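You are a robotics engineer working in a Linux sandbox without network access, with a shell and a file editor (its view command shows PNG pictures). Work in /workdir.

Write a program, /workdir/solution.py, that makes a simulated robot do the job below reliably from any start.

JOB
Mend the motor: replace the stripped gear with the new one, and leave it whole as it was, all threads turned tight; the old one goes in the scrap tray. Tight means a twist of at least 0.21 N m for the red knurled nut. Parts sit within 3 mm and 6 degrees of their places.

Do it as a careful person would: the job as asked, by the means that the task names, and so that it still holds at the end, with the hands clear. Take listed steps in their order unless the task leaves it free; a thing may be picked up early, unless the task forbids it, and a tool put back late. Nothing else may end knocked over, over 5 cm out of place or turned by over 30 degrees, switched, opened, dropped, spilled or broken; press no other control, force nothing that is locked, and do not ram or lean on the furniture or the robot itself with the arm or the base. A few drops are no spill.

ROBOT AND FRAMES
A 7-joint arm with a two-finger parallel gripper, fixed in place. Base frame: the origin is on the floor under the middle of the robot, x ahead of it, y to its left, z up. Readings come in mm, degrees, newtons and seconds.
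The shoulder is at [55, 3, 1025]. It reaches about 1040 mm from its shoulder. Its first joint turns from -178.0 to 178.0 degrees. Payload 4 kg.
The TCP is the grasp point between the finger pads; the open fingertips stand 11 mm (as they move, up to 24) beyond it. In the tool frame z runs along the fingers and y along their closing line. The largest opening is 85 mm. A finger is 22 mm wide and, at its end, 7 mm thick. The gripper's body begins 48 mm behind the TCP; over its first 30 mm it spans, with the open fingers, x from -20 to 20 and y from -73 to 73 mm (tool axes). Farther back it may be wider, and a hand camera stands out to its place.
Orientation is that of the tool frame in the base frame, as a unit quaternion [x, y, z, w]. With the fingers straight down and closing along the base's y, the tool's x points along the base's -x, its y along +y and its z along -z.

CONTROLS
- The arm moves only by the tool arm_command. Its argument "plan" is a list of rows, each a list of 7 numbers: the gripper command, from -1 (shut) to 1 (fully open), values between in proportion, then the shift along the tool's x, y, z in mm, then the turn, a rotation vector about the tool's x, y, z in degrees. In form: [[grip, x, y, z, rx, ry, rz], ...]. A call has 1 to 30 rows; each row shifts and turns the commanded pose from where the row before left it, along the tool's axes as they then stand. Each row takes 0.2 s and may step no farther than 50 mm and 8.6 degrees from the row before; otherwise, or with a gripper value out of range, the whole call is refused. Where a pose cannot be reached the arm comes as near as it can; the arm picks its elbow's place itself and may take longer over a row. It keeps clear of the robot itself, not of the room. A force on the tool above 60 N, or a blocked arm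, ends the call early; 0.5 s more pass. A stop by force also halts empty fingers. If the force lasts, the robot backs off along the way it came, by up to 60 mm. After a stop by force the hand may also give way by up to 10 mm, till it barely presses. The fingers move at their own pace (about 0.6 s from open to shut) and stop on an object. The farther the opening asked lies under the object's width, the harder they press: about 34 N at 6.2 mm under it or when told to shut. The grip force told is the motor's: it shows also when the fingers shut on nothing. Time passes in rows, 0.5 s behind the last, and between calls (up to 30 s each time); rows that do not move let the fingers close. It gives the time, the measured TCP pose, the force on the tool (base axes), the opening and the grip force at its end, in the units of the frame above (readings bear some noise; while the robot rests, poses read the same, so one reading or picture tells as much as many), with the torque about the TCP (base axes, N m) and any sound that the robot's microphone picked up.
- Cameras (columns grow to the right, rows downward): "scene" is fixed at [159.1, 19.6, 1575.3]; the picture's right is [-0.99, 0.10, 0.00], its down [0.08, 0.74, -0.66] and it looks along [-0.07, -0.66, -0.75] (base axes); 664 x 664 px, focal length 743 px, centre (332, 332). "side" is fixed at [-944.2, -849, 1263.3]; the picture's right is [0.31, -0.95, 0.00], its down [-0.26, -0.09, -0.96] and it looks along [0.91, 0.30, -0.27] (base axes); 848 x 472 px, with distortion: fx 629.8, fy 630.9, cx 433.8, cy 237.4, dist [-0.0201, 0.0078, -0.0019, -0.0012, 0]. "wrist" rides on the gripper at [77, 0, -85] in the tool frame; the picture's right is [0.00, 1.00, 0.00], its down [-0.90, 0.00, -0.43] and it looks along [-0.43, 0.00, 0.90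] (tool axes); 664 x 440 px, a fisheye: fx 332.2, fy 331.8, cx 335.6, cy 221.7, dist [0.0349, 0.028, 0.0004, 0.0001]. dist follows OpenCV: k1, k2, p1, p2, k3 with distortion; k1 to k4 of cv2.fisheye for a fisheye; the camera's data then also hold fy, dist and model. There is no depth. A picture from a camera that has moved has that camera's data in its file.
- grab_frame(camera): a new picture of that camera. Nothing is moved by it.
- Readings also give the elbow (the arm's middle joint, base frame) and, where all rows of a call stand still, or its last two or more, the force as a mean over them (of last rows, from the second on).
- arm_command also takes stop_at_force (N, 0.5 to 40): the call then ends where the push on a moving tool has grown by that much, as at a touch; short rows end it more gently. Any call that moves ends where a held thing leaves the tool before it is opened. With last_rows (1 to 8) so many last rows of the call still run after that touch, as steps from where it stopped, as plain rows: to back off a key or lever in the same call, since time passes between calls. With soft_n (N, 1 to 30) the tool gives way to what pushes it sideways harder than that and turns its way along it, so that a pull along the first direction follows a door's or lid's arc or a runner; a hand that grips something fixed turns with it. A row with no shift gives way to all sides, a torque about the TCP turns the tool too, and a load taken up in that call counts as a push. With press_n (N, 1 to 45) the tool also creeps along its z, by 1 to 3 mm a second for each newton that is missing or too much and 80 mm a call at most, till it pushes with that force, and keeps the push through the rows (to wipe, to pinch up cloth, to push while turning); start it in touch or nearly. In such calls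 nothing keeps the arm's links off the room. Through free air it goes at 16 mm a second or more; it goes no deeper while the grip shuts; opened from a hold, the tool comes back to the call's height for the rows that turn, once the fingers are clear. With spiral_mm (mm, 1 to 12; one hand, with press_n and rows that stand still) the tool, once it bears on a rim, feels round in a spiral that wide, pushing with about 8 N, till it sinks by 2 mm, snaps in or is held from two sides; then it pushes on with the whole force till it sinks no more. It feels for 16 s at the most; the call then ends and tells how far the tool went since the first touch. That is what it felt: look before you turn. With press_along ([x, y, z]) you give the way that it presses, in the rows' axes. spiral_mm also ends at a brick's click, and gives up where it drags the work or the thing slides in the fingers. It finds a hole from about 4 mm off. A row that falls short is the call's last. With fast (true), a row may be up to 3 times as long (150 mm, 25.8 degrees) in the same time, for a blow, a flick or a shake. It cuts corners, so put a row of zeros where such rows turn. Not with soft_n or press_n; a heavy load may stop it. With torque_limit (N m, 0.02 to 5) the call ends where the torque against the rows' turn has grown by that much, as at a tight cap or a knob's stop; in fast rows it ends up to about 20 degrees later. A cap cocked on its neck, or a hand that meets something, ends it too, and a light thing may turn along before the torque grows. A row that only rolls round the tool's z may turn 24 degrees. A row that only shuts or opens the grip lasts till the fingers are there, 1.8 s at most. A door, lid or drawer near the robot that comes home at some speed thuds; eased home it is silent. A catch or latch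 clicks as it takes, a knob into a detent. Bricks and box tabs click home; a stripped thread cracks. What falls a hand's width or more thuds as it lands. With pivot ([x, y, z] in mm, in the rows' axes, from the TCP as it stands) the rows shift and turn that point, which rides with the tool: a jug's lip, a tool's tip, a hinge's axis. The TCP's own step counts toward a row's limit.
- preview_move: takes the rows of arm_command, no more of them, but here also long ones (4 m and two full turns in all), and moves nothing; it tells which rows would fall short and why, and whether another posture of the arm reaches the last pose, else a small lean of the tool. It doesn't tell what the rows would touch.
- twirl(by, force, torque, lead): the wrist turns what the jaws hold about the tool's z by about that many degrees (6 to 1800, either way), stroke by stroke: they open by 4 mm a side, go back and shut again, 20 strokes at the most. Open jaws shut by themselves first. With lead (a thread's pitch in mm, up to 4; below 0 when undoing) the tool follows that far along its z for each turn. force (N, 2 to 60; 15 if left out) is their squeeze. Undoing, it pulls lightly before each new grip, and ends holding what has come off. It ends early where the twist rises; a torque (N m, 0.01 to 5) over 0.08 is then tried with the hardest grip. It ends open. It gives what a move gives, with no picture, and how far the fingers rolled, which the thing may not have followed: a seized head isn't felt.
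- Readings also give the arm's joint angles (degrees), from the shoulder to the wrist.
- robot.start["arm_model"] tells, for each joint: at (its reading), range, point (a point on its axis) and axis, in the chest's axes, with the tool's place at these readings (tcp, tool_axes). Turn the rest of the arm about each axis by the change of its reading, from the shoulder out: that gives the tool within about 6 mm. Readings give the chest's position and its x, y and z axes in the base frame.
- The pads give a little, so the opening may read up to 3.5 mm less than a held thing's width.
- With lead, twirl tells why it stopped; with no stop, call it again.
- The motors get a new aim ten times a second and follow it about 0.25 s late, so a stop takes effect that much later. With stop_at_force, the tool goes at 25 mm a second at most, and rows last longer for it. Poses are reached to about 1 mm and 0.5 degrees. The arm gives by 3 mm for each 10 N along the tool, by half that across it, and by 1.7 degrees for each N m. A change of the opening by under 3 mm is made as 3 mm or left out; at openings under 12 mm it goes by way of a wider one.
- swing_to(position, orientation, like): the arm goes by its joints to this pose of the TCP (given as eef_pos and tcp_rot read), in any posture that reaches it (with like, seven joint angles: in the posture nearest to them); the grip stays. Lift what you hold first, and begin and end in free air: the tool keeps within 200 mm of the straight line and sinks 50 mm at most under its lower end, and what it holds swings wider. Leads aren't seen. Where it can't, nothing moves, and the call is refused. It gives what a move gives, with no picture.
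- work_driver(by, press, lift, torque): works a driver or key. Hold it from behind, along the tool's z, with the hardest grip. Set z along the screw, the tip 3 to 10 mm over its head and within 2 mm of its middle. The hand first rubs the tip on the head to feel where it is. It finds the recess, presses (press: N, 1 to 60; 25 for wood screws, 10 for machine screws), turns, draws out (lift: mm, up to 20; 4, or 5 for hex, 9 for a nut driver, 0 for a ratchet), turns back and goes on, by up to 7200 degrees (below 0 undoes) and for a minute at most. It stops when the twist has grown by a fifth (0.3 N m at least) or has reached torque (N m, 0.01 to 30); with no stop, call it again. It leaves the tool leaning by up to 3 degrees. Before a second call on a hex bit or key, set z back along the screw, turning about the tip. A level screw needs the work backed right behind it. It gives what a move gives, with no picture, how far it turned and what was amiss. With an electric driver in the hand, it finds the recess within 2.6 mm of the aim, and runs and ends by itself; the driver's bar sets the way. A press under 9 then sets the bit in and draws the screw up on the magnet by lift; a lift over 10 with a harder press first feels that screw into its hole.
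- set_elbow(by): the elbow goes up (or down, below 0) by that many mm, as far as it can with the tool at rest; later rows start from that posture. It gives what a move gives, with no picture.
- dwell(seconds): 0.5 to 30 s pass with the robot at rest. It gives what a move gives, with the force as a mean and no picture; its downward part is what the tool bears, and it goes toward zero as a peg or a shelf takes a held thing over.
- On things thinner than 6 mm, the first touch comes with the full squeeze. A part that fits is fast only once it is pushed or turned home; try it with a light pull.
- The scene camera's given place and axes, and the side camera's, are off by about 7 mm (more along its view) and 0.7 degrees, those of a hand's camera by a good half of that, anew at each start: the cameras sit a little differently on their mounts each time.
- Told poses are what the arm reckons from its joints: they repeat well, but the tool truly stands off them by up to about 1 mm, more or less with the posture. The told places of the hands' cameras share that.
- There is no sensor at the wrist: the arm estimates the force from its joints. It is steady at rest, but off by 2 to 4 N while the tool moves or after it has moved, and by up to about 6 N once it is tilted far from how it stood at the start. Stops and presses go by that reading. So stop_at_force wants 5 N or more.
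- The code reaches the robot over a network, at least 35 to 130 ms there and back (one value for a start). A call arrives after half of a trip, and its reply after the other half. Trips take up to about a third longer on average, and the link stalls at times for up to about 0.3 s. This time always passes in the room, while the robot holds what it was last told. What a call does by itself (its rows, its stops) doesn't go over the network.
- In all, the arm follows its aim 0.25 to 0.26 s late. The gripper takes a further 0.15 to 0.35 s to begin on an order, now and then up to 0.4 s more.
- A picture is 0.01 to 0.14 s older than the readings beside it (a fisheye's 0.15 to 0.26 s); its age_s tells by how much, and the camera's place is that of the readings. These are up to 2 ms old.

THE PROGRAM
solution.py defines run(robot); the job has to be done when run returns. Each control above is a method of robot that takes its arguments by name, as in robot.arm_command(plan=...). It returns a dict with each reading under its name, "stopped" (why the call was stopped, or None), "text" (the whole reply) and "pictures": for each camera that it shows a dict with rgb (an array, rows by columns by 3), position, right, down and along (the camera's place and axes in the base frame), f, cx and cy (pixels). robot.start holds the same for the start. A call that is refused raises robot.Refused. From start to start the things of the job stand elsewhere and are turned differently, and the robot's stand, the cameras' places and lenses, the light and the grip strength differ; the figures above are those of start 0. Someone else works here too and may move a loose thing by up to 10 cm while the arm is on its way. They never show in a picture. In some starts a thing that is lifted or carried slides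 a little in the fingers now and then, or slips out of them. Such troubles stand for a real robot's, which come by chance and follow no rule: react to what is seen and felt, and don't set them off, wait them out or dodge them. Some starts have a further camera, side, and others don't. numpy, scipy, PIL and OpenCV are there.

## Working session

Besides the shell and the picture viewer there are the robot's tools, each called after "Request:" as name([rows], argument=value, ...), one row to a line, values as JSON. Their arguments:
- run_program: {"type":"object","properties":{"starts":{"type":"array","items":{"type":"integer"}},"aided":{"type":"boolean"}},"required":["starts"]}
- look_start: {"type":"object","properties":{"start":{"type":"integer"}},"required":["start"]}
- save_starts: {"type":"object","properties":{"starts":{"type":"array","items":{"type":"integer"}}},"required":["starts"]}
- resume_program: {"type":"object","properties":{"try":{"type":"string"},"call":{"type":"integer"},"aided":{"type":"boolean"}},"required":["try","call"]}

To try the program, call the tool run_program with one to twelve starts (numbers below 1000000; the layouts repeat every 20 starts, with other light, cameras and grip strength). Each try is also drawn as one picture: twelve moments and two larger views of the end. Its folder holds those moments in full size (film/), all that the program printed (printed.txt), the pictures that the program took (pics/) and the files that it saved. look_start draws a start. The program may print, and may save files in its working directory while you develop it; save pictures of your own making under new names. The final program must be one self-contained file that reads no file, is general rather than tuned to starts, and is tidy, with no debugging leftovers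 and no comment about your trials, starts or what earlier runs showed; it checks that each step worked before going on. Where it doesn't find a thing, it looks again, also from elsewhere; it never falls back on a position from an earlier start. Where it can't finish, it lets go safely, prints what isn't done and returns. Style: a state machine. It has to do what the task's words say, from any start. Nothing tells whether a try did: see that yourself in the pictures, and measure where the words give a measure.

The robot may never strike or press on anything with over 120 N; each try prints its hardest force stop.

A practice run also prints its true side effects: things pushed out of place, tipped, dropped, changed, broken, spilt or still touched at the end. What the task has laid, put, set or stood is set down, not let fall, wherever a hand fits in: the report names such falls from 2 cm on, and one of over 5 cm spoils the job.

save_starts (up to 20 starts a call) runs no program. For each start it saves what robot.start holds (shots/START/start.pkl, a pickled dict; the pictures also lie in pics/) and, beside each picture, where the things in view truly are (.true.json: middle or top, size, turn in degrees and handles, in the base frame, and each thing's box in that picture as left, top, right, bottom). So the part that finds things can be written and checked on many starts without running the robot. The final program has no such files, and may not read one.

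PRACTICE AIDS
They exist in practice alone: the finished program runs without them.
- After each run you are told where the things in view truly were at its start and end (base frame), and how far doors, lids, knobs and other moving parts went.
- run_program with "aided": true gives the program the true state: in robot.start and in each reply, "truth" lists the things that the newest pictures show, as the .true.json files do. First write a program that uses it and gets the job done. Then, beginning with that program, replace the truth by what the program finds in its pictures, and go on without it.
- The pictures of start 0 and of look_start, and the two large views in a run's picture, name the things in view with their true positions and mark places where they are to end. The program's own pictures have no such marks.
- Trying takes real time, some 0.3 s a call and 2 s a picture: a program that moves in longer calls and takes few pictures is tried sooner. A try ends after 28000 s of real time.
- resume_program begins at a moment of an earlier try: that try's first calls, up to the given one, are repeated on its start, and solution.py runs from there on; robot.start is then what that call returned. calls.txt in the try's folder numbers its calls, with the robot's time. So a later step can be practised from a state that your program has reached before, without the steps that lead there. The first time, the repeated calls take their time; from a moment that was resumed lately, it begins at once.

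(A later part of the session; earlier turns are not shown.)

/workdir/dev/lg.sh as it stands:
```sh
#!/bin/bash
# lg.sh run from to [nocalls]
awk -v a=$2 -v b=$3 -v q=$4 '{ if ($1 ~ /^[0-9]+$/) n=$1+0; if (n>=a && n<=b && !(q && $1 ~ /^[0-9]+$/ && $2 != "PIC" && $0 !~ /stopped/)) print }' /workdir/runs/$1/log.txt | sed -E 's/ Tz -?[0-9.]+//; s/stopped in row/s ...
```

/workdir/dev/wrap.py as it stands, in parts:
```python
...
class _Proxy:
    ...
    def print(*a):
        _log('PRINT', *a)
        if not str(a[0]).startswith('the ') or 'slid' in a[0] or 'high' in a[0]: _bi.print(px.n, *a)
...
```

```bash
cd /workdir; for r in runs/010_start* runs/012_start* runs/013_start*; do echo -n "$r "; grep -oE ' j -?[0-9]+ -?[0-9]+' $r/log.txt | awk '{if(NR==1){a=b=$2;c=d=$3} if($2<a)a=$2; if($2>b)b=$2; if($3<c)c=$3; if($3>d)d=$3} END{print "j3",a,b,"j7",c,d}'; done; dev/lg.sh 013_start9 300 366 | grep -v "^ > place_of" | cut -c1-190
```

```text
runs/010_start0 j3 -67 70 j7 -155 127
runs/010_start10 j3 -61 63 j7 -160 125
runs/010_start11 j3 -66 60 j7 -167 125
runs/010_start12 j3 -89 90 j7 -170 175
runs/010_start13 j3 -80 70 j7 -166 112
runs/010_start3 j3 -73 70 j7 -165 140
runs/010_start4 j3 -54 55 j7 -160 132
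runs/010_start5 j3 -71 66 j7 -166 116
runs/010_start6 j3 -63 62 j7 -160 125
runs/010_start7 j3 -66 59 j7 -166 133
runs/010_start8 j3 -66 65 j7 -171 116
runs/010_start9 j3 -70 75 j7 -164 96
runs/012_start0 j3 -69 69 j7 -164 93
runs/012_start3 j3 -72 70 j7 -166 139
runs/012_start8 j3 -64 65 j7 -170 103
runs/013_start1 j3 -57 53 j7 -158 138
runs/013_start10 j3 -66 63 j7 -163 114
runs/013_start2 j3 -71 65 j7 -170 92
runs/013_start4 j3 -51 55 j7 -153 105
runs/013_start5 j3 -101 68 j7 -176 93
runs/013_start6 j3 -71 62 j7 -165 133
runs/013_start7 j3 -66 115 j7 -161 128
runs/013_start9 j3 -118 75 j7 -171 176
   300 arm 7  439.9 [491.4, -421.4, 903.9] F [-0.5, 1.1, -0.8] w 26.9 j 7 -113  HELD [-0.4, 0.6, 28.9] y-72 t0
   301 arm 4  441.3 [582.0, -279.0, 903.9] F [-1.5, -1.1, -1.6] w 26.9 j 13 -146  HELD [0.1, -0.2, 28.9] y-91 t0
   303 PIC wrist
 > see_in_hand (Grip([0.8, 0.1, 29.6] y0.2 d-0.7 True)) -> Grip([1.1, 0.0, 29.6] y0.1 d-0.9 True) 
   304 arm 1  443.5 [583.2, -279.1, 903.8] F [-1.6, -0.9, -0.6] w 26.9 j 12 -146  HELD [0.4, -0.2, 28.8] y-91 t0
   305 arm 2 G 444.5 [583.4, -278.3, 898.6] F [-0.7, -1.4, 1.1] w 26.9 j 12 -146  HELD [-0.5, 0.0, 28.6] y-91 t0
   306 arm 1  445.4 [583.0, -279.7, 898.6] F [0.5, -2.5, -0.6] w 26.9 j 12 -146  HELD [0.2, 0.4, 28.6] y-91 t0
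   307 arm 1  446.2 [583.0, -279.6, 898.5] F [0.4, -2.5, -0.6] w 26.9 j 12 -146  HELD [0.2, 0.3, 29.5] y-91 t0
   308 arm 1  447.0 [583.3, -278.7, 898.0] F [0.2, -1.4, -1.5] w 26.9 j 12 -146  HELD [-0.5, 0.4, 29.0] y-91 t0
   309 arm 1  447.8 [583.1, -278.8, 897.8] F [0.4, -1.3, -1.2] w 26.9 j 12 -146  HELD [0.3, 0.5, 28.8] y-91 t0
   310 arm 18 G 452.1 [582.5, -278.8, 848.6] F [-3.2, 1.0, 4.2] w 26.9 j 11 -145  HELD [-0.3, -0.5, 28.6] y-91 t0
   311 arm 1  453.5 [582.5, -278.8, 848.6] F [-1.6, 0.3, -0.4] w 36.0 j 11 -146  
   312 arm 2  454.7 [583.1, -279.1, 866.4] F [-1.6, 0.7, 0.5] w 36.0 j 11 -146  
STATE locate ('retaining plate', 'MOTOR') tries 4 cpu 18
   313 arm 2  455.7 [582.6, -279.2, 913.8] F [-0.9, 0.7, -0.8] w 70.0 j 12 -146  
   314 arm 1  456.5 [551.6, -278.7, 914.9] F [1.3, 0.1, -1.8] w 70.0 j 12 -144  
   316 PIC wrist
 > on_peg (retaining plate) -> S([582.0, -279.1, 819.5] y179.9 s0.56) TRUE ([582.9, -279.1, 820.0], -91.0, 0)
PRINT the retaining plate is on the motor
STATE locate ('brass sleeve', 'MOTOR') tries 0 cpu 18
 > plan (brass sleeve, S([441.2, -344.4, 741.5] y-51.2 s1.00 LYING)) -> ([438.0, -340.4, 770.6], 128.8, -15, 16.8) TRUE ([441.0, -345.0, 744.0], -142.0, 90)
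   317 arm 7  460.3 [437.4, -340.5, 913.9] F [0.0, 1.3, -0.3] w 70.0 j 33 -171  
   319 PIC wrist
 > confirm (brass sleeve, S([441.2, -344.4, 741.5] y-51.2 s1.00 LYING)) -> S([441.4, -346.0, 741.5] y-51.6 s1.00 LYING) TRUE ([441.0, -345.0, 744.0], -142.0, 90)
STATE grasp ('brass sleeve', 'MOTOR') tries 1 cpu 18
 > plan (brass sleeve, S([441.4, -346.0, 741.5] y-51.6 s1.00 LYING)) -> ([438.2, -342.0, 770.6], 128.4, -15, 12.0) TRUE ([441.0, -345.0, 744.0], -142.0, 90)
   320 arm 1  463.1 [438.2, -341.5, 913.5] F [-1.3, -0.3, 0.6] w 34.0 j 36 -170  
   321 arm 2  464.3 [438.3, -341.4, 825.6] F [0.6, -0.3, -1.0] w 34.0 j 33 -157  
   323 PIC wrist
   324 arm 1  466.4 [437.7, -340.8, 795.1] F [-1.2, 0.5, 1.5] w 34.0 j 29 -154  
   325 arm 5 G 468.1 [437.6, -340.6, 769.4] F [-0.6, 1.6, 0.3] w 34.0 j 25 -151  
   326 arm 1  468.9 [437.8, -340.3, 772.0] F [-0.8, 0.0, 0.0] w 34.0 j 26 -151  
   327 arm 1  469.7 [437.5, -341.9, 770.1] F [-0.2, 0.3, 0.8] w 34.0 j 25 -150  
   328 arm 1  470.5 [437.8, -340.7, 770.2] F [-1.1, 1.0, -0.2] w 34.0 j 25 -151  
   329 arm 1  472.0 [437.8, -340.7, 770.3] F [-0.8, 0.8, -0.3] w 20.7 j 25 -151  
STATE park ('brass sleeve', 'MOTOR') tries 1 cpu 18
 > parking_spot (brass sleeve, -28.2, 55.0) -> [502.0, -389.1, 741.5] TRUE ([441.0, -345.0, 744.0], -142.0, 90)
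DROP brass sleeve row 0 tcp [-144.0, -62.0, 86.0] landed ([-140.0, -68.0, 2.0], 'r 156', 'tilt', 90)
   331 arm 1  475.1 [437.7, -341.2, 827.2] F [-0.4, 0.1, 0.8] w 0.0 j 34 -156 the held thing left the tool (injected) HELD [14.2, -0.4, 82.3] y-141 t90
PRINT PARK: the brass sleeve slipped out of the fingers
STATE recover ('brass sleeve', 'MOTOR') tries 2 cpu 19
   332 arm 1  476.5 [437.7, -341.2, 827.2] F [-0.5, 0.2, 0.9] w 29.9 j 34 -156  
   333 arm 5  478.9 [437.6, -340.7, 914.2] F [0.3, 0.7, 0.6] w 29.9 j 43 -165  
STATE locate ('brass sleeve', 'MOTOR') tries 2 cpu 19
 > plan (brass sleeve, S([437.7, -341.2, 741.5] y-51.6 s0.00)) -> ([437.7, -341.2, 767.8], 479.8, 0, 15.0) TRUE ([442.0, -347.0, 744.0], -141.0, 90)
   334 arm 30  485.6 [437.7, -340.8, 914.1] F [-1.1, 0.1, 0.2] w 70.0 j -17 38  
   335 arm 14  489.0 [437.1, -340.7, 913.2] F [-0.6, -1.2, -0.3] w 70.0 j -47 137  
   337 PIC wrist
 > confirm (brass sleeve, S([437.7, -341.2, 741.5] y-51.6 s0.00)) -> S([441.4, -347.2, 741.5] y-50.7 s0.97 LYING) TRUE ([442.0, -347.0, 744.0], -141.0, 90)
STATE grasp ('brass sleeve', 'MOTOR') tries 3 cpu 19
 > plan (brass sleeve, S([441.4, -347.2, 741.5] y-50.7 s0.97 LYING)) -> ([438.1, -343.2, 770.6], 129.3, -15, 15.6) TRUE ([442.0, -347.0, 744.0], -141.0, 90)
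   338 arm 3  491.8 [438.1, -342.2, 913.8] F [0.5, -1.4, -1.2] w 34.0 j -48 135  
   339 arm 2  492.8 [438.1, -342.5, 824.6] F [-1.7, 1.4, 0.5] w 34.0 j -38 125  
   341 PIC wrist
   342 arm 1  495.7 [438.6, -343.8, 795.4] F [-1.0, 0.4, -0.3] w 34.0 j -34 121  
   343 arm 6 G 497.5 [437.9, -343.1, 770.2] F [-1.2, 0.2, 0.7] w 34.0 j -30 117  
   344 arm 1  498.4 [437.9, -343.1, 770.4] F [-1.2, 0.0, 0.8] w 34.0 j -30 117  
   345 arm 1  499.6 [437.9, -343.1, 770.4] F [-0.9, 0.0, 0.1] w 20.7 j -30 117  
STATE park ('brass sleeve', 'MOTOR') tries 3 cpu 19
 > parking_spot (brass sleeve, -28.2, 55.0) -> [502.0, -389.1, 741.5] TRUE ([441.0, -347.0, 744.0], -140.0, 90)
   346 arm 7  501.8 [438.3, -343.3, 902.0] F [-0.5, 0.4, -0.3] w 20.7 j -48 134  HELD [2.1, 0.5, 27.4] y-140 t90
   347 arm 22  507.0 [487.8, -380.8, 901.5] F [-1.6, 0.1, -1.1] w 20.7 j -58 60  HELD [-6.9, -0.3, 24.2] y28 t160
   348 arm 3  508.2 [488.9, -381.5, 792.7] F [-1.6, 1.4, 1.6] w 20.7 j -52 62  HELD [-7.1, -0.0, 24.3] y28 t160
   349 arm 15 G 511.4 [488.8, -381.3, 764.9] F [-0.8, -1.0, 1.3] w 20.7 j -50 62 stop 13: FORCE  HELD [-7.4, -0.7, 24.2] y28 t160
   350 arm 1  512.6 [488.8, -381.3, 764.8] F [-1.6, -0.6, 1.0] w 30.8 j -50 62  
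   351 arm 2  513.8 [488.5, -381.2, 789.7] F [0.4, -0.2, 0.9] w 30.8 j -51 60  
STATE locate ('brass sleeve', 'MOTOR') tries 3 cpu 19
 > plan (brass sleeve, S([502.0, -389.1, 741.5] y-28.2 s0.00)) -> ([502.0, -389.1, 767.8], 179.8, 0, 12.6) TRUE ([499.0, -387.0, 742.0], 27.0, 180)
   352 arm 3  515.9 [488.3, -381.4, 913.9] F [0.4, -1.1, 0.4] w 70.0 j -58 59  
   353 arm 21  521.6 [502.0, -388.7, 913.5] F [0.6, -0.3, -0.5] w 70.0 j -42 21  
   355 PIC wrist
 > confirm (brass sleeve, S([502.0, -389.1, 741.5] y-28.2 s0.00)) -> S([500.4, -387.6, 741.5] y0.0 s0.78) TRUE ([499.0, -387.0, 742.0], 27.0, 180)
STATE grasp ('brass sleeve', 'MOTOR') tries 4 cpu 20
 > plan (brass sleeve, S([500.4, -387.6, 741.5] y0.0 s0.78)) -> ([500.4, -387.6, 767.8], 179.8, 0, 12.6) TRUE ([499.0, -387.0, 742.0], 27.0, 180)
   356 arm 1  524.6 [500.7, -386.8, 914.0] F [-0.1, 0.0, 0.1] w 34.0 j -42 21  
   357 arm 3  525.9 [500.8, -386.7, 821.9] F [0.3, 0.8, -0.4] w 34.0 j -40 18  
   359 PIC wrist
   360 arm 1  528.1 [499.9, -385.5, 792.8] F [-1.2, -0.5, -0.6] w 34.0 j -39 16  
   361 arm 6 G 529.9 [499.3, -386.2, 766.5] F [-0.3, -0.6, -1.6] w 34.0 j -38 16  
   362 arm 1  530.8 [499.2, -386.1, 767.5] F [0.3, -2.0, -1.5] w 34.0 j -38 16  
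   363 arm 1  531.6 [499.0, -387.3, 767.6] F [-1.0, -0.1, -0.2] w 34.0 j -38 16  
   364 arm 1  532.8 [499.0, -387.3, 767.4] F [-1.4, 0.3, -0.6] w 20.7 j -38 16  
   366 PIC wrist
 > see_in_hand (Grip([0.4, 0.2, 25.9] y-0.0 d0.0 False)) -> Grip([0.9, 0.1, 25.9] y0.0 d0.0 True) 
STATE install ('brass sleeve', 'MOTOR') tries 4 cpu 20
```

```bash
cd /workdir; dev/lg.sh 013_start6 178 240 q | grep -v PIC | head -40; echo; dev/lg.sh 013_start7 217 260 q | grep -v PIC | head -40; echo;  dev/lg.sh 013_start2 270 310 q | grep -v PIC | head -30
```

```text
PRINT SCRAP: the stripped gear slipped out of the fingers
STATE recover ('stripped gear', 'TRAY') tries 2 cpu 23
STATE locate ('stripped gear', 'TRAY') tries 2 cpu 23
 > plan (stripped gear, S([342.3, -511.1, 741.7] y134.5 s0.00)) -> ([342.3, -511.1, 765.9], 134.5, 0, 6.6) TRUE ([281.0, -525.0, 769.5], -135.0, 0)
 > plan (stripped gear, S([280.0, -533.0, 741.7] y0.0 s1.00)) -> ([280.0, -533.0, 765.9], 404.5, 0, 3.0) TRUE ([281.0, -525.0, 769.5], -135.0, 0)
 > confirm (stripped gear, S([342.3, -511.1, 741.7] y134.5 s0.00)) -> S([274.5, -530.2, 741.7] y-0.0 s1.00) TRUE ([281.0, -525.0, 769.5], -135.0, 0)
 > place_of (stripped gear, S([274.5, -530.2, 741.7] y-0.0 s1.00)) -> Place.MAT TRUE ([281.0, -525.0, 769.5], -135.0, 0)
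 > plan (scrap tray, S([342.5, -510.5, 741.7] y-44.4 s0.98)) -> ([342.5, -510.5, 765.9], 135.6, 0, 15.0) TRUE ([343.0, -511.0, 742.0], -134.0, 0)
 > confirm (scrap tray, S([342.5, -510.5, 741.7] y-44.4 s0.98)) -> S([342.5, -510.7, 741.7] y-44.5 s0.90) TRUE ([343.0, -511.0, 742.0], -134.0, 0)
STATE grasp ('stripped gear', 'TRAY') tries 3 cpu 24
 > plan (stripped gear, S([274.5, -530.2, 741.7] y-0.0 s1.00)) -> ([274.5, -530.2, 765.9], 404.5, 0, 3.0) TRUE ([281.0, -525.0, 769.5], -135.0, 0)
STATE locate ('stripped gear', 'TRAY') tries 3 cpu 24
 > plan (stripped gear, S([274.5, -530.2, 741.7] y-0.0 s1.00)) -> ([274.5, -530.2, 765.9], 404.5, 0, 3.0) TRUE ([281.0, -525.0, 769.5], -135.0, 0)
 > confirm (stripped gear, S([274.5, -530.2, 741.7] y-0.0 s1.00)) -> S([275.0, -530.4, 741.7] y0.0 s1.00) TRUE ([281.0, -525.0, 769.5], -135.0, 0)
 > place_of (stripped gear, S([275.0, -530.4, 741.7] y0.0 s1.00)) -> Place.MAT TRUE ([281.0, -525.0, 769.5], -135.0, 0)
 > plan (scrap tray, S([342.5, -510.7, 741.7] y-44.5 s0.90)) -> ([342.5, -510.7, 765.9], 135.5, 0, 15.0) TRUE ([343.0, -511.0, 742.0], -134.0, 0)
 > confirm (scrap tray, S([342.5, -510.7, 741.7] y-44.5 s0.90)) -> S([342.5, -510.4, 741.7] y-44.6 s0.90) TRUE ([343.0, -511.0, 742.0], -134.0, 0)
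STATE grasp ('stripped gear', 'TRAY') tries 4 cpu 25
 > plan (stripped gear, S([275.0, -530.4, 741.7] y0.0 s1.00)) -> ([270.9, -532.7, 767.7], 389.5, 12, 4.2) TRUE ([281.0, -525.0, 769.5], -135.0, 0)
STATE locate ('stripped gear', 'TRAY') tries 4 cpu 25
 > plan (stripped gear, S([275.0, -530.4, 741.7] y0.0 s1.00)) -> ([270.9, -532.7, 767.7], 389.5, 12, 4.2) TRUE ([281.0, -525.0, 769.5], -135.0, 0)
 > confirm (stripped gear, S([275.0, -530.4, 741.7] y0.0 s1.00)) -> S([276.7, -526.3, 741.7] y0.0 s1.00) TRUE ([281.0, -525.0, 769.5], -135.0, 0)
 > place_of (stripped gear, S([276.7, -526.3, 741.7] y0.0 s1.00)) -> Place.MAT TRUE ([281.0, -525.0, 769.5], -135.0, 0)
 > plan (scrap tray, S([342.5, -510.4, 741.7] y-44.6 s0.90)) -> ([342.5, -510.4, 765.9], 135.4, 0, 15.0) TRUE ([343.0, -511.0, 742.0], -134.0, 0)
 > confirm (scrap tray, S([342.5, -510.4, 741.7] y-44.6 s0.90)) -> S([342.1, -510.6, 741.7] y-44.5 s0.90) TRUE ([343.0, -511.0, 742.0], -134.0, 0)
STATE grasp ('stripped gear', 'TRAY') tries 5 cpu 25
 > plan (stripped gear, S([276.7, -526.3, 741.7] y0.0 s1.00)) -> ([276.7, -526.3, 765.9], 194.5, 0, 3.0) TRUE ([281.0, -525.0, 769.5], -135.0, 0)
STATE locate ('stripped gear', 'TRAY') tries 5 cpu 26
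 > plan (stripped gear, S([276.7, -526.3, 741.7] y0.0 s1.00)) -> ([276.7, -526.3, 765.9], 194.5, 0, 3.0) TRUE ([281.0, -525.0, 769.5], -135.0, 0)
 > plan (stripped gear, S([291.0, -522.5, 741.7] y-0.0 s1.00)) -> ([291.0, -522.5, 765.9], 449.5, 0, 6.6) TRUE ([281.0, -525.0, 769.5], -135.0, 0)
 > plan (stripped gear, S([279.7, -534.6, 741.7] y-0.0 s1.00)) -> ([279.7, -534.6, 765.9], 389.5, 0, 3.0) TRUE ([281.0, -525.0, 769.5], -135.0, 0)
 > confirm (stripped gear, S([276.7, -526.3, 741.7] y0.0 s1.00)) -> S([272.9, -527.7, 741.7] y0.0 s1.00) TRUE ([281.0, -525.0, 769.5], -135.0, 0)
 > place_of (stripped gear, S([272.9, -527.7, 741.7] y0.0 s1.00)) -> Place.MAT TRUE ([281.0, -525.0, 769.5], -135.0, 0)
 > plan (scrap tray, S([342.1, -510.6, 741.7] y-44.5 s0.90)) -> ([342.1, -510.6, 765.9], 135.5, 0, 18.0) TRUE ([343.0, -511.0, 742.0], -134.0, 0)
 > confirm (scrap tray, S([342.1, -510.6, 741.7] y-44.5 s0.90)) -> S([342.2, -510.3, 741.7] y-44.6 s0.88) TRUE ([343.0, -511.0, 742.0], -134.0, 0)
STATE grasp ('stripped gear', 'TRAY') tries 6 cpu 27
 > plan (stripped gear, S([272.9, -527.7, 741.7] y0.0 s1.00)) -> ([268.8, -530.0, 767.7], 389.5, 12, 3.0) TRUE ([281.0, -525.0, 769.5], -135.0, 0)

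PRINT INSTALL: the new gear slipped out of the fingers
STATE recover ('new gear', 'MOTOR') tries 6 cpu 14
STATE locate ('new gear', 'MOTOR') tries 6 cpu 14
 > plan (new gear, S([227.6, -552.6, 741.6] y-0.0 s0.00)) -> ([227.6, -552.6, 765.7], 135.4, 0, -3.0) TRUE ([227.0, -547.0, 745.5], 118.0, 12)
 > confirm (new gear, S([227.6, -552.6, 741.6] y-0.0 s0.00)) -> S([226.4, -546.4, 741.6] y0.0 s1.00) TRUE ([227.0, -547.0, 745.5], 118.0, 12)
 > place_of (new gear, S([226.4, -546.4, 741.6] y0.0 s1.00)) -> Place.MAT TRUE ([227.0, -547.0, 745.5], 118.0, 12)
STATE grasp ('new gear', 'MOTOR') tries 7 cpu 15
 > plan (new gear, S([226.4, -546.4, 741.6] y0.0 s1.00)) -> ([226.4, -546.4, 765.7], 135.4, 0, 6.6) TRUE ([227.0, -547.0, 745.5], 118.0, 12)
STATE locate ('new gear', 'MOTOR') tries 7 cpu 15
 > plan (new gear, S([226.4, -546.4, 741.6] y0.0 s1.00)) -> ([226.4, -546.4, 765.7], 135.4, 0, 6.6) TRUE ([227.0, -547.0, 745.5], 118.0, 12)
 > confirm (new gear, S([226.4, -546.4, 741.6] y0.0 s1.00)) -> S([226.5, -546.4, 741.6] y0.0 s1.00) TRUE ([227.0, -547.0, 745.5], 118.0, 12)
 > place_of (new gear, S([226.5, -546.4, 741.6] y0.0 s1.00)) -> Place.MAT TRUE ([227.0, -547.0, 745.5], 118.0, 12)
STATE grasp ('new gear', 'MOTOR') tries 8 cpu 15
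 > plan (new gear, S([226.5, -546.4, 741.6] y0.0 s1.00)) -> ([226.5, -546.4, 765.7], 135.4, 0, 6.6) TRUE ([227.0, -547.0, 745.5], 118.0, 12)
STATE locate ('new gear', 'MOTOR') tries 8 cpu 16
 > plan (new gear, S([226.5, -546.4, 741.6] y0.0 s1.00)) -> ([226.5, -546.4, 765.7], 135.4, 0, 6.6) TRUE ([227.0, -547.0, 745.5], 118.0, 12)
 > confirm (new gear, S([226.5, -546.4, 741.6] y0.0 s1.00)) -> S([226.6, -546.6, 741.6] y0.0 s1.00) TRUE ([227.0, -547.0, 745.5], 118.0, 12)
 > place_of (new gear, S([226.6, -546.6, 741.6] y0.0 s1.00)) -> Place.MAT TRUE ([227.0, -547.0, 745.5], 118.0, 12)
STATE grasp ('new gear', 'MOTOR') tries 9 cpu 16
 > plan (new gear, S([226.6, -546.6, 741.6] y0.0 s1.00)) -> ([226.6, -546.6, 765.7], 135.4, 0, 6.6) TRUE ([227.0, -547.0, 745.5], 118.0, 12)
STATE locate ('new gear', 'MOTOR') tries 9 cpu 16
 > plan (new gear, S([226.6, -546.6, 741.6] y0.0 s1.00)) -> ([226.6, -546.6, 765.7], 135.4, 0, 6.6) TRUE ([227.0, -547.0, 745.5], 118.0, 12)
 > confirm (new gear, S([226.6, -546.6, 741.6] y0.0 s1.00)) -> S([226.5, -546.3, 741.6] y0.0 s0.93) TRUE ([227.0, -547.0, 745.5], 118.0, 12)
 > place_of (new gear, S([226.5, -546.3, 741.6] y0.0 s0.93)) -> Place.MAT TRUE ([227.0, -547.0, 745.5], 118.0, 12)
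STATE grasp ('new gear', 'MOTOR') tries 10 cpu 17
 > plan (new gear, S([226.5, -546.3, 741.6] y0.0 s0.93)) -> ([226.5, -546.3, 765.7], 135.4, 0, 6.6) TRUE ([227.0, -547.0, 745.5], 118.0, 12)
STATE locate ('new gear', 'MOTOR') tries 10 cpu 17
 > plan (new gear, S([226.5, -546.3, 741.6] y0.0 s0.93)) -> ([226.5, -546.3, 765.7], 135.4, 0, 6.6) TRUE ([227.0, -547.0, 745.5], 118.0, 12)
 > confirm (new gear, S([226.5, -546.3, 741.6] y0.0 s0.93)) -> S([226.6, -546.4, 741.6] y-0.0 s0.95) TRUE ([227.0, -547.0, 745.5], 118.0, 12)
 > place_of (new gear, S([226.6, -546.4, 741.6] y-0.0 s0.95)) -> Place.MAT TRUE ([227.0, -547.0, 745.5], 118.0, 12)
STATE grasp ('new gear', 'MOTOR') tries 11 cpu 17
 > plan (new gear, S([226.6, -546.4, 741.6] y-0.0 s0.95)) -> ([226.6, -546.4, 765.7], 135.4, 0, 6.6) TRUE ([227.0, -547.0, 745.5], 118.0, 12)
STATE locate ('new gear', 'MOTOR') tries 11 cpu 17
 > plan (new gear, S([226.6, -546.4, 741.6] y-0.0 s0.95)) -> ([226.6, -546.4, 765.7], 135.4, 0, 6.6) TRUE ([227.0, -547.0, 745.5], 118.0, 12)

PRINT INSTALL: the retaining plate slipped out of the fingers
STATE recover ('retaining plate', 'MOTOR') tries 9 cpu 18
STATE locate ('retaining plate', 'MOTOR') tries 9 cpu 18
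 > on_peg (retaining plate) -> None TRUE ([253.9, -468.6, 742.0], -87.0, 180)
 > plan (retaining plate, S([241.0, -473.4, 741.5] y3.5 s0.65)) -> ([241.0, -473.4, 770.9], 123.5, 0, 3.0) TRUE ([253.9, -468.6, 742.0], -87.0, 180)
 > confirm (retaining plate, S([241.0, -473.4, 741.5] y3.5 s0.65)) -> S([239.3, -471.1, 741.5] y1.5 s0.55) TRUE ([253.9, -468.6, 742.0], -87.0, 180)
 > place_of (retaining plate, S([239.3, -471.1, 741.5] y121.5 s0.55)) -> Place.MAT TRUE ([253.9, -468.6, 742.0], -87.0, 180)
STATE grasp ('retaining plate', 'MOTOR') tries 10 cpu 21
 > plan (retaining plate, S([239.3, -471.1, 741.5] y121.5 s0.55)) -> ([239.3, -471.1, 770.9], 121.5, 0, 6.6) TRUE ([253.9, -468.6, 742.0], -87.0, 180)
STATE locate ('retaining plate', 'MOTOR') tries 10 cpu 22
 > plan (retaining plate, S([239.3, -471.1, 741.5] y121.5 s0.55)) -> ([239.3, -471.1, 770.9], 121.5, 0, 6.6) TRUE ([253.9, -468.6, 742.0], -87.0, 180)
 > confirm (retaining plate, S([239.3, -471.1, 741.5] y121.5 s0.55)) -> S([239.2, -471.2, 741.5] y1.7 s0.59) TRUE ([253.9, -468.6, 742.0], -87.0, 180)
 > place_of (retaining plate, S([239.2, -471.2, 741.5] y121.7 s0.59)) -> Place.MAT TRUE ([253.9, -468.6, 742.0], -87.0, 180)
STATE grasp ('retaining plate', 'MOTOR') tries 11 cpu 22
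 > plan (retaining plate, S([239.2, -471.2, 741.5] y121.7 s0.59)) -> ([239.2, -471.2, 770.9], 121.7, 0, 6.6) TRUE ([253.9, -468.6, 742.0], -87.0, 180)
STATE locate ('retaining plate', 'MOTOR') tries 11 cpu 22
 > plan (retaining plate, S([239.2, -471.2, 741.5] y121.7 s0.59)) -> ([239.2, -471.2, 770.9], 121.7, 0, 6.6) TRUE ([253.9, -468.6, 742.0], -87.0, 180)
 > confirm (retaining plate, S([239.2, -471.2, 741.5] y121.7 s0.59)) -> S([239.3, -471.2, 741.5] y1.7 s0.57) TRUE ([253.9, -468.6, 742.0], -87.0, 180)
 > place_of (retaining plate, S([239.3, -471.2, 741.5] y121.7 s0.57)) -> Place.MAT TRUE ([253.9, -468.6, 742.0], -87.0, 180)
STATE grasp ('retaining plate', 'MOTOR') tries 12 cpu 23
 > plan (retaining plate, S([239.3, -471.2, 741.5] y121.7 s0.57)) -> ([239.3, -471.2, 770.9], 121.7, 0, 6.6) TRUE ([253.9, -468.6, 742.0], -87.0, 180)
```

View /workdir/runs/013_start7/film.png

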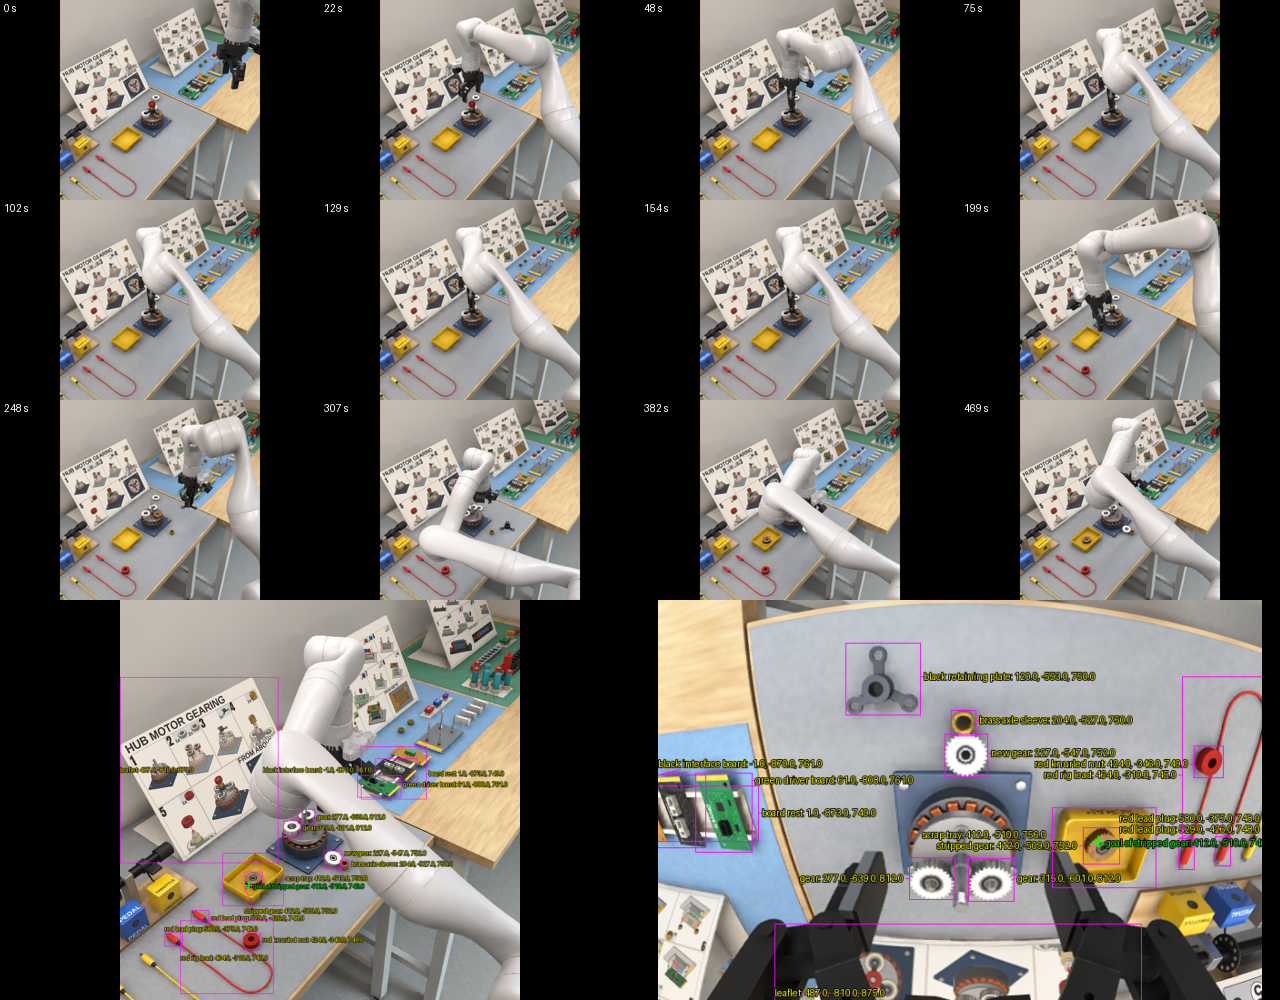

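```bash
cd /workdir; cp solution.py /tmp/sol_dev.py; cat > solution.py <<'E'
import numpy as np, math
from scipy.spatial.transform import Rotation
def run(robot):
    s = robot.start
    def show(tag, o): print(tag, o['time_s'], o['eef_pos'], o['joint angles'], o['elbow'], o['stopped'])
    show('start', s)
    print([(k, v) for k, v in s['arm_model'].items() if k == 'range'])
    o = robot.arm_command(plan=[[0.6,0,0,-40,0,0,0]]*3); show('up', o)
    o = robot.set_elbow(by=300); show('elbow', o); print(o['text'][:400])
    p = o['eef_pos']; az = math.degrees(math.atan2(p[1]-3, p[0]-55))
    like = [az, 40, 0, 70, 0, 70, 0]
    for h in (az, ):
        R = Rotation.from_euler('z', h, degrees=True) * Rotation.from_matrix(np.diag([1., -1, -1]))
        try:
            o = robot.swing_to(position=p, orientation=R.as_quat().tolist(), like=like); show('swing', o); print(o['text'][:600])
        except robot.Refused as e: print('refused', e)
E
grep -n "382\|381" runs/013_start9/calls.txt | head -3
```

```text
255:255 381.1 s arm_command
256:256 382.5 s arm_command
381:381 553.2 s dwell
```

Request:
resume_program(try="013_start9", call=381, aided=true)

```text
start 9: the program ran to its end; ended at 568 s after 3 calls; force stops 0; side effects: none; picture: runs/014_start9/film.png
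truly, at the start (base frame, mm): new gear middle [500.0, -391.0, 748.0], turned 166.0 degrees; gear middle [598.0, -306.0, 812.0], turned -90.0 degrees; gear middle [598.0, -252.0, 812.0], turned -90.0 degrees; black retaining plate middle [574.0, -279.0, 828.0], turned -90.0 degrees; brass axle sleeve middle [582.0, -279.0, 844.0], turned -90.0 degrees; red knurled nut middle [582.0, -279.0, 859.0], turned -90.0 degrees; stripped gear middle [551.0, -279.0, 812.0], turned -90.0 degrees; scrap tray top [602.0, -119.0, 746.0], turned -90.0 degrees; scrap tray middle [602.0, -119.0, 756.0], turned -90.0 degrees; red rig lead middle [497.0, 59.0, 745.0]; red lead plug middle [626.0, 23.0, 748.0], turned -90.0 degrees; red lead plug middle [626.0, 95.0, 748.0], turned -90.0 degrees; yellow rig lead middle [497.0, 194.0, 745.0]; yellow lead plug middle [626.0, 158.0, 748.0], turned -90.0 degrees
truly, at the end (base frame, mm): new gear middle [551.0, -279.0, 812.0], turned 151.0 degrees; gear middle [598.0, -306.0, 812.0], turned -90.0 degrees; gear middle [598.0, -252.0, 812.0], turned -90.0 degrees; black retaining plate middle [575.0, -279.0, 828.0], turned -91.0 degrees; brass axle sleeve middle [583.0, -279.0, 844.0], turned 27.0 degrees; red knurled nut middle [450.0, -277.0, 749.0], turned 138.0 degrees; stripped gear middle [602.0, -120.0, 752.0], turned -102.0 degrees; scrap tray top [602.0, -119.0, 746.0], turned -90.0 degrees; scrap tray middle [602.0, -119.0, 756.0], turned -90.0 degrees; leaflet middle [845.0, -274.0, 875.0], turned -83.0 degrees; green driver board middle [565.0, -578.0, 761.0], turned 0.0 degrees; red lead plug middle [626.0, 23.0, 748.0], turned -90.0 degrees; red rig lead middle [497.0, 59.0, 745.0]
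start 553.2 [551.4, -279.2, 915.0] [-50.6, 48.0, -43.8, 70.5, -147.7, -73.6, 7.8] [251.2, -244.1, 1310.0] None
[('range', [[-175.0, 175.0], [-126.0, 126.0], [-175.0, 175.0], [2.0, 145.0], [-175.0, 175.0], [-117.0, 117.0], [-175.0, 175.0]])]
up 555.2 [551.8, -279.4, 1033.8] [-48.5, 43.3, -45.8, 55.5, -150.6, -91.1, 12.2] [243.8, -218.1, 1333.8] None
elbow 557.2 [551.6, -279.3, 1034.0] [-34.8, 37.3, -11.1, 56.3, -173.3, -86.8, 25.5] [266.2, -149.8, 1359.8] None
time_s: 557.2
eef_pos: [551.6, -279.3, 1034.0]
tcp_rot: [0.001, 1.0, 0.001, 0.001]
ft_force: [-1.3, -0.6, -1.3]
wrist_torque: [0.16, -0.18, -0.01]
width: 69.5
gripper_force: 0.1
joint angles: [-34.8, 37.3, -11.1, 56.3, -173.3, -86.8, 25.5]
elbow: [266.2, -149.8, 1359.8]
out of reach, approached as far as the arm can: row 1
chest position: [0.1, 0.1, 1024.8]
chest axes: [[1.0, 0.0, 0.0], [0.0, 1.0,
swing 568.3 [551.6, -279.8, 1033.2] [-29.3, 36.8, 0.9, 56.6, -0.5, 86.7, 0.6] [277.0, -127.9, 1361.8] None
time_s: 568.3
eef_pos: [551.6, -279.8, 1033.2]
tcp_rot: [0.967, -0.255, -0.001, 0.001]
ft_force: [-1.2, 0.1, 0.2]
wrist_torque: [0.11, -0.1, 0.13]
width: 69.5
gripper_force: 0.1
joint angles: [-29.3, 36.8, 0.9, 56.6, -0.5, 86.7, 0.6]
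elbow: [277.0, -127.9, 1361.8]
chest position: [0.1, 0.1, 1024.8]
chest axes: [[1.0, 0.0, 0.0], [0.0, 1.0, 0.0], [0.0, 0.0, 1.0]]
```

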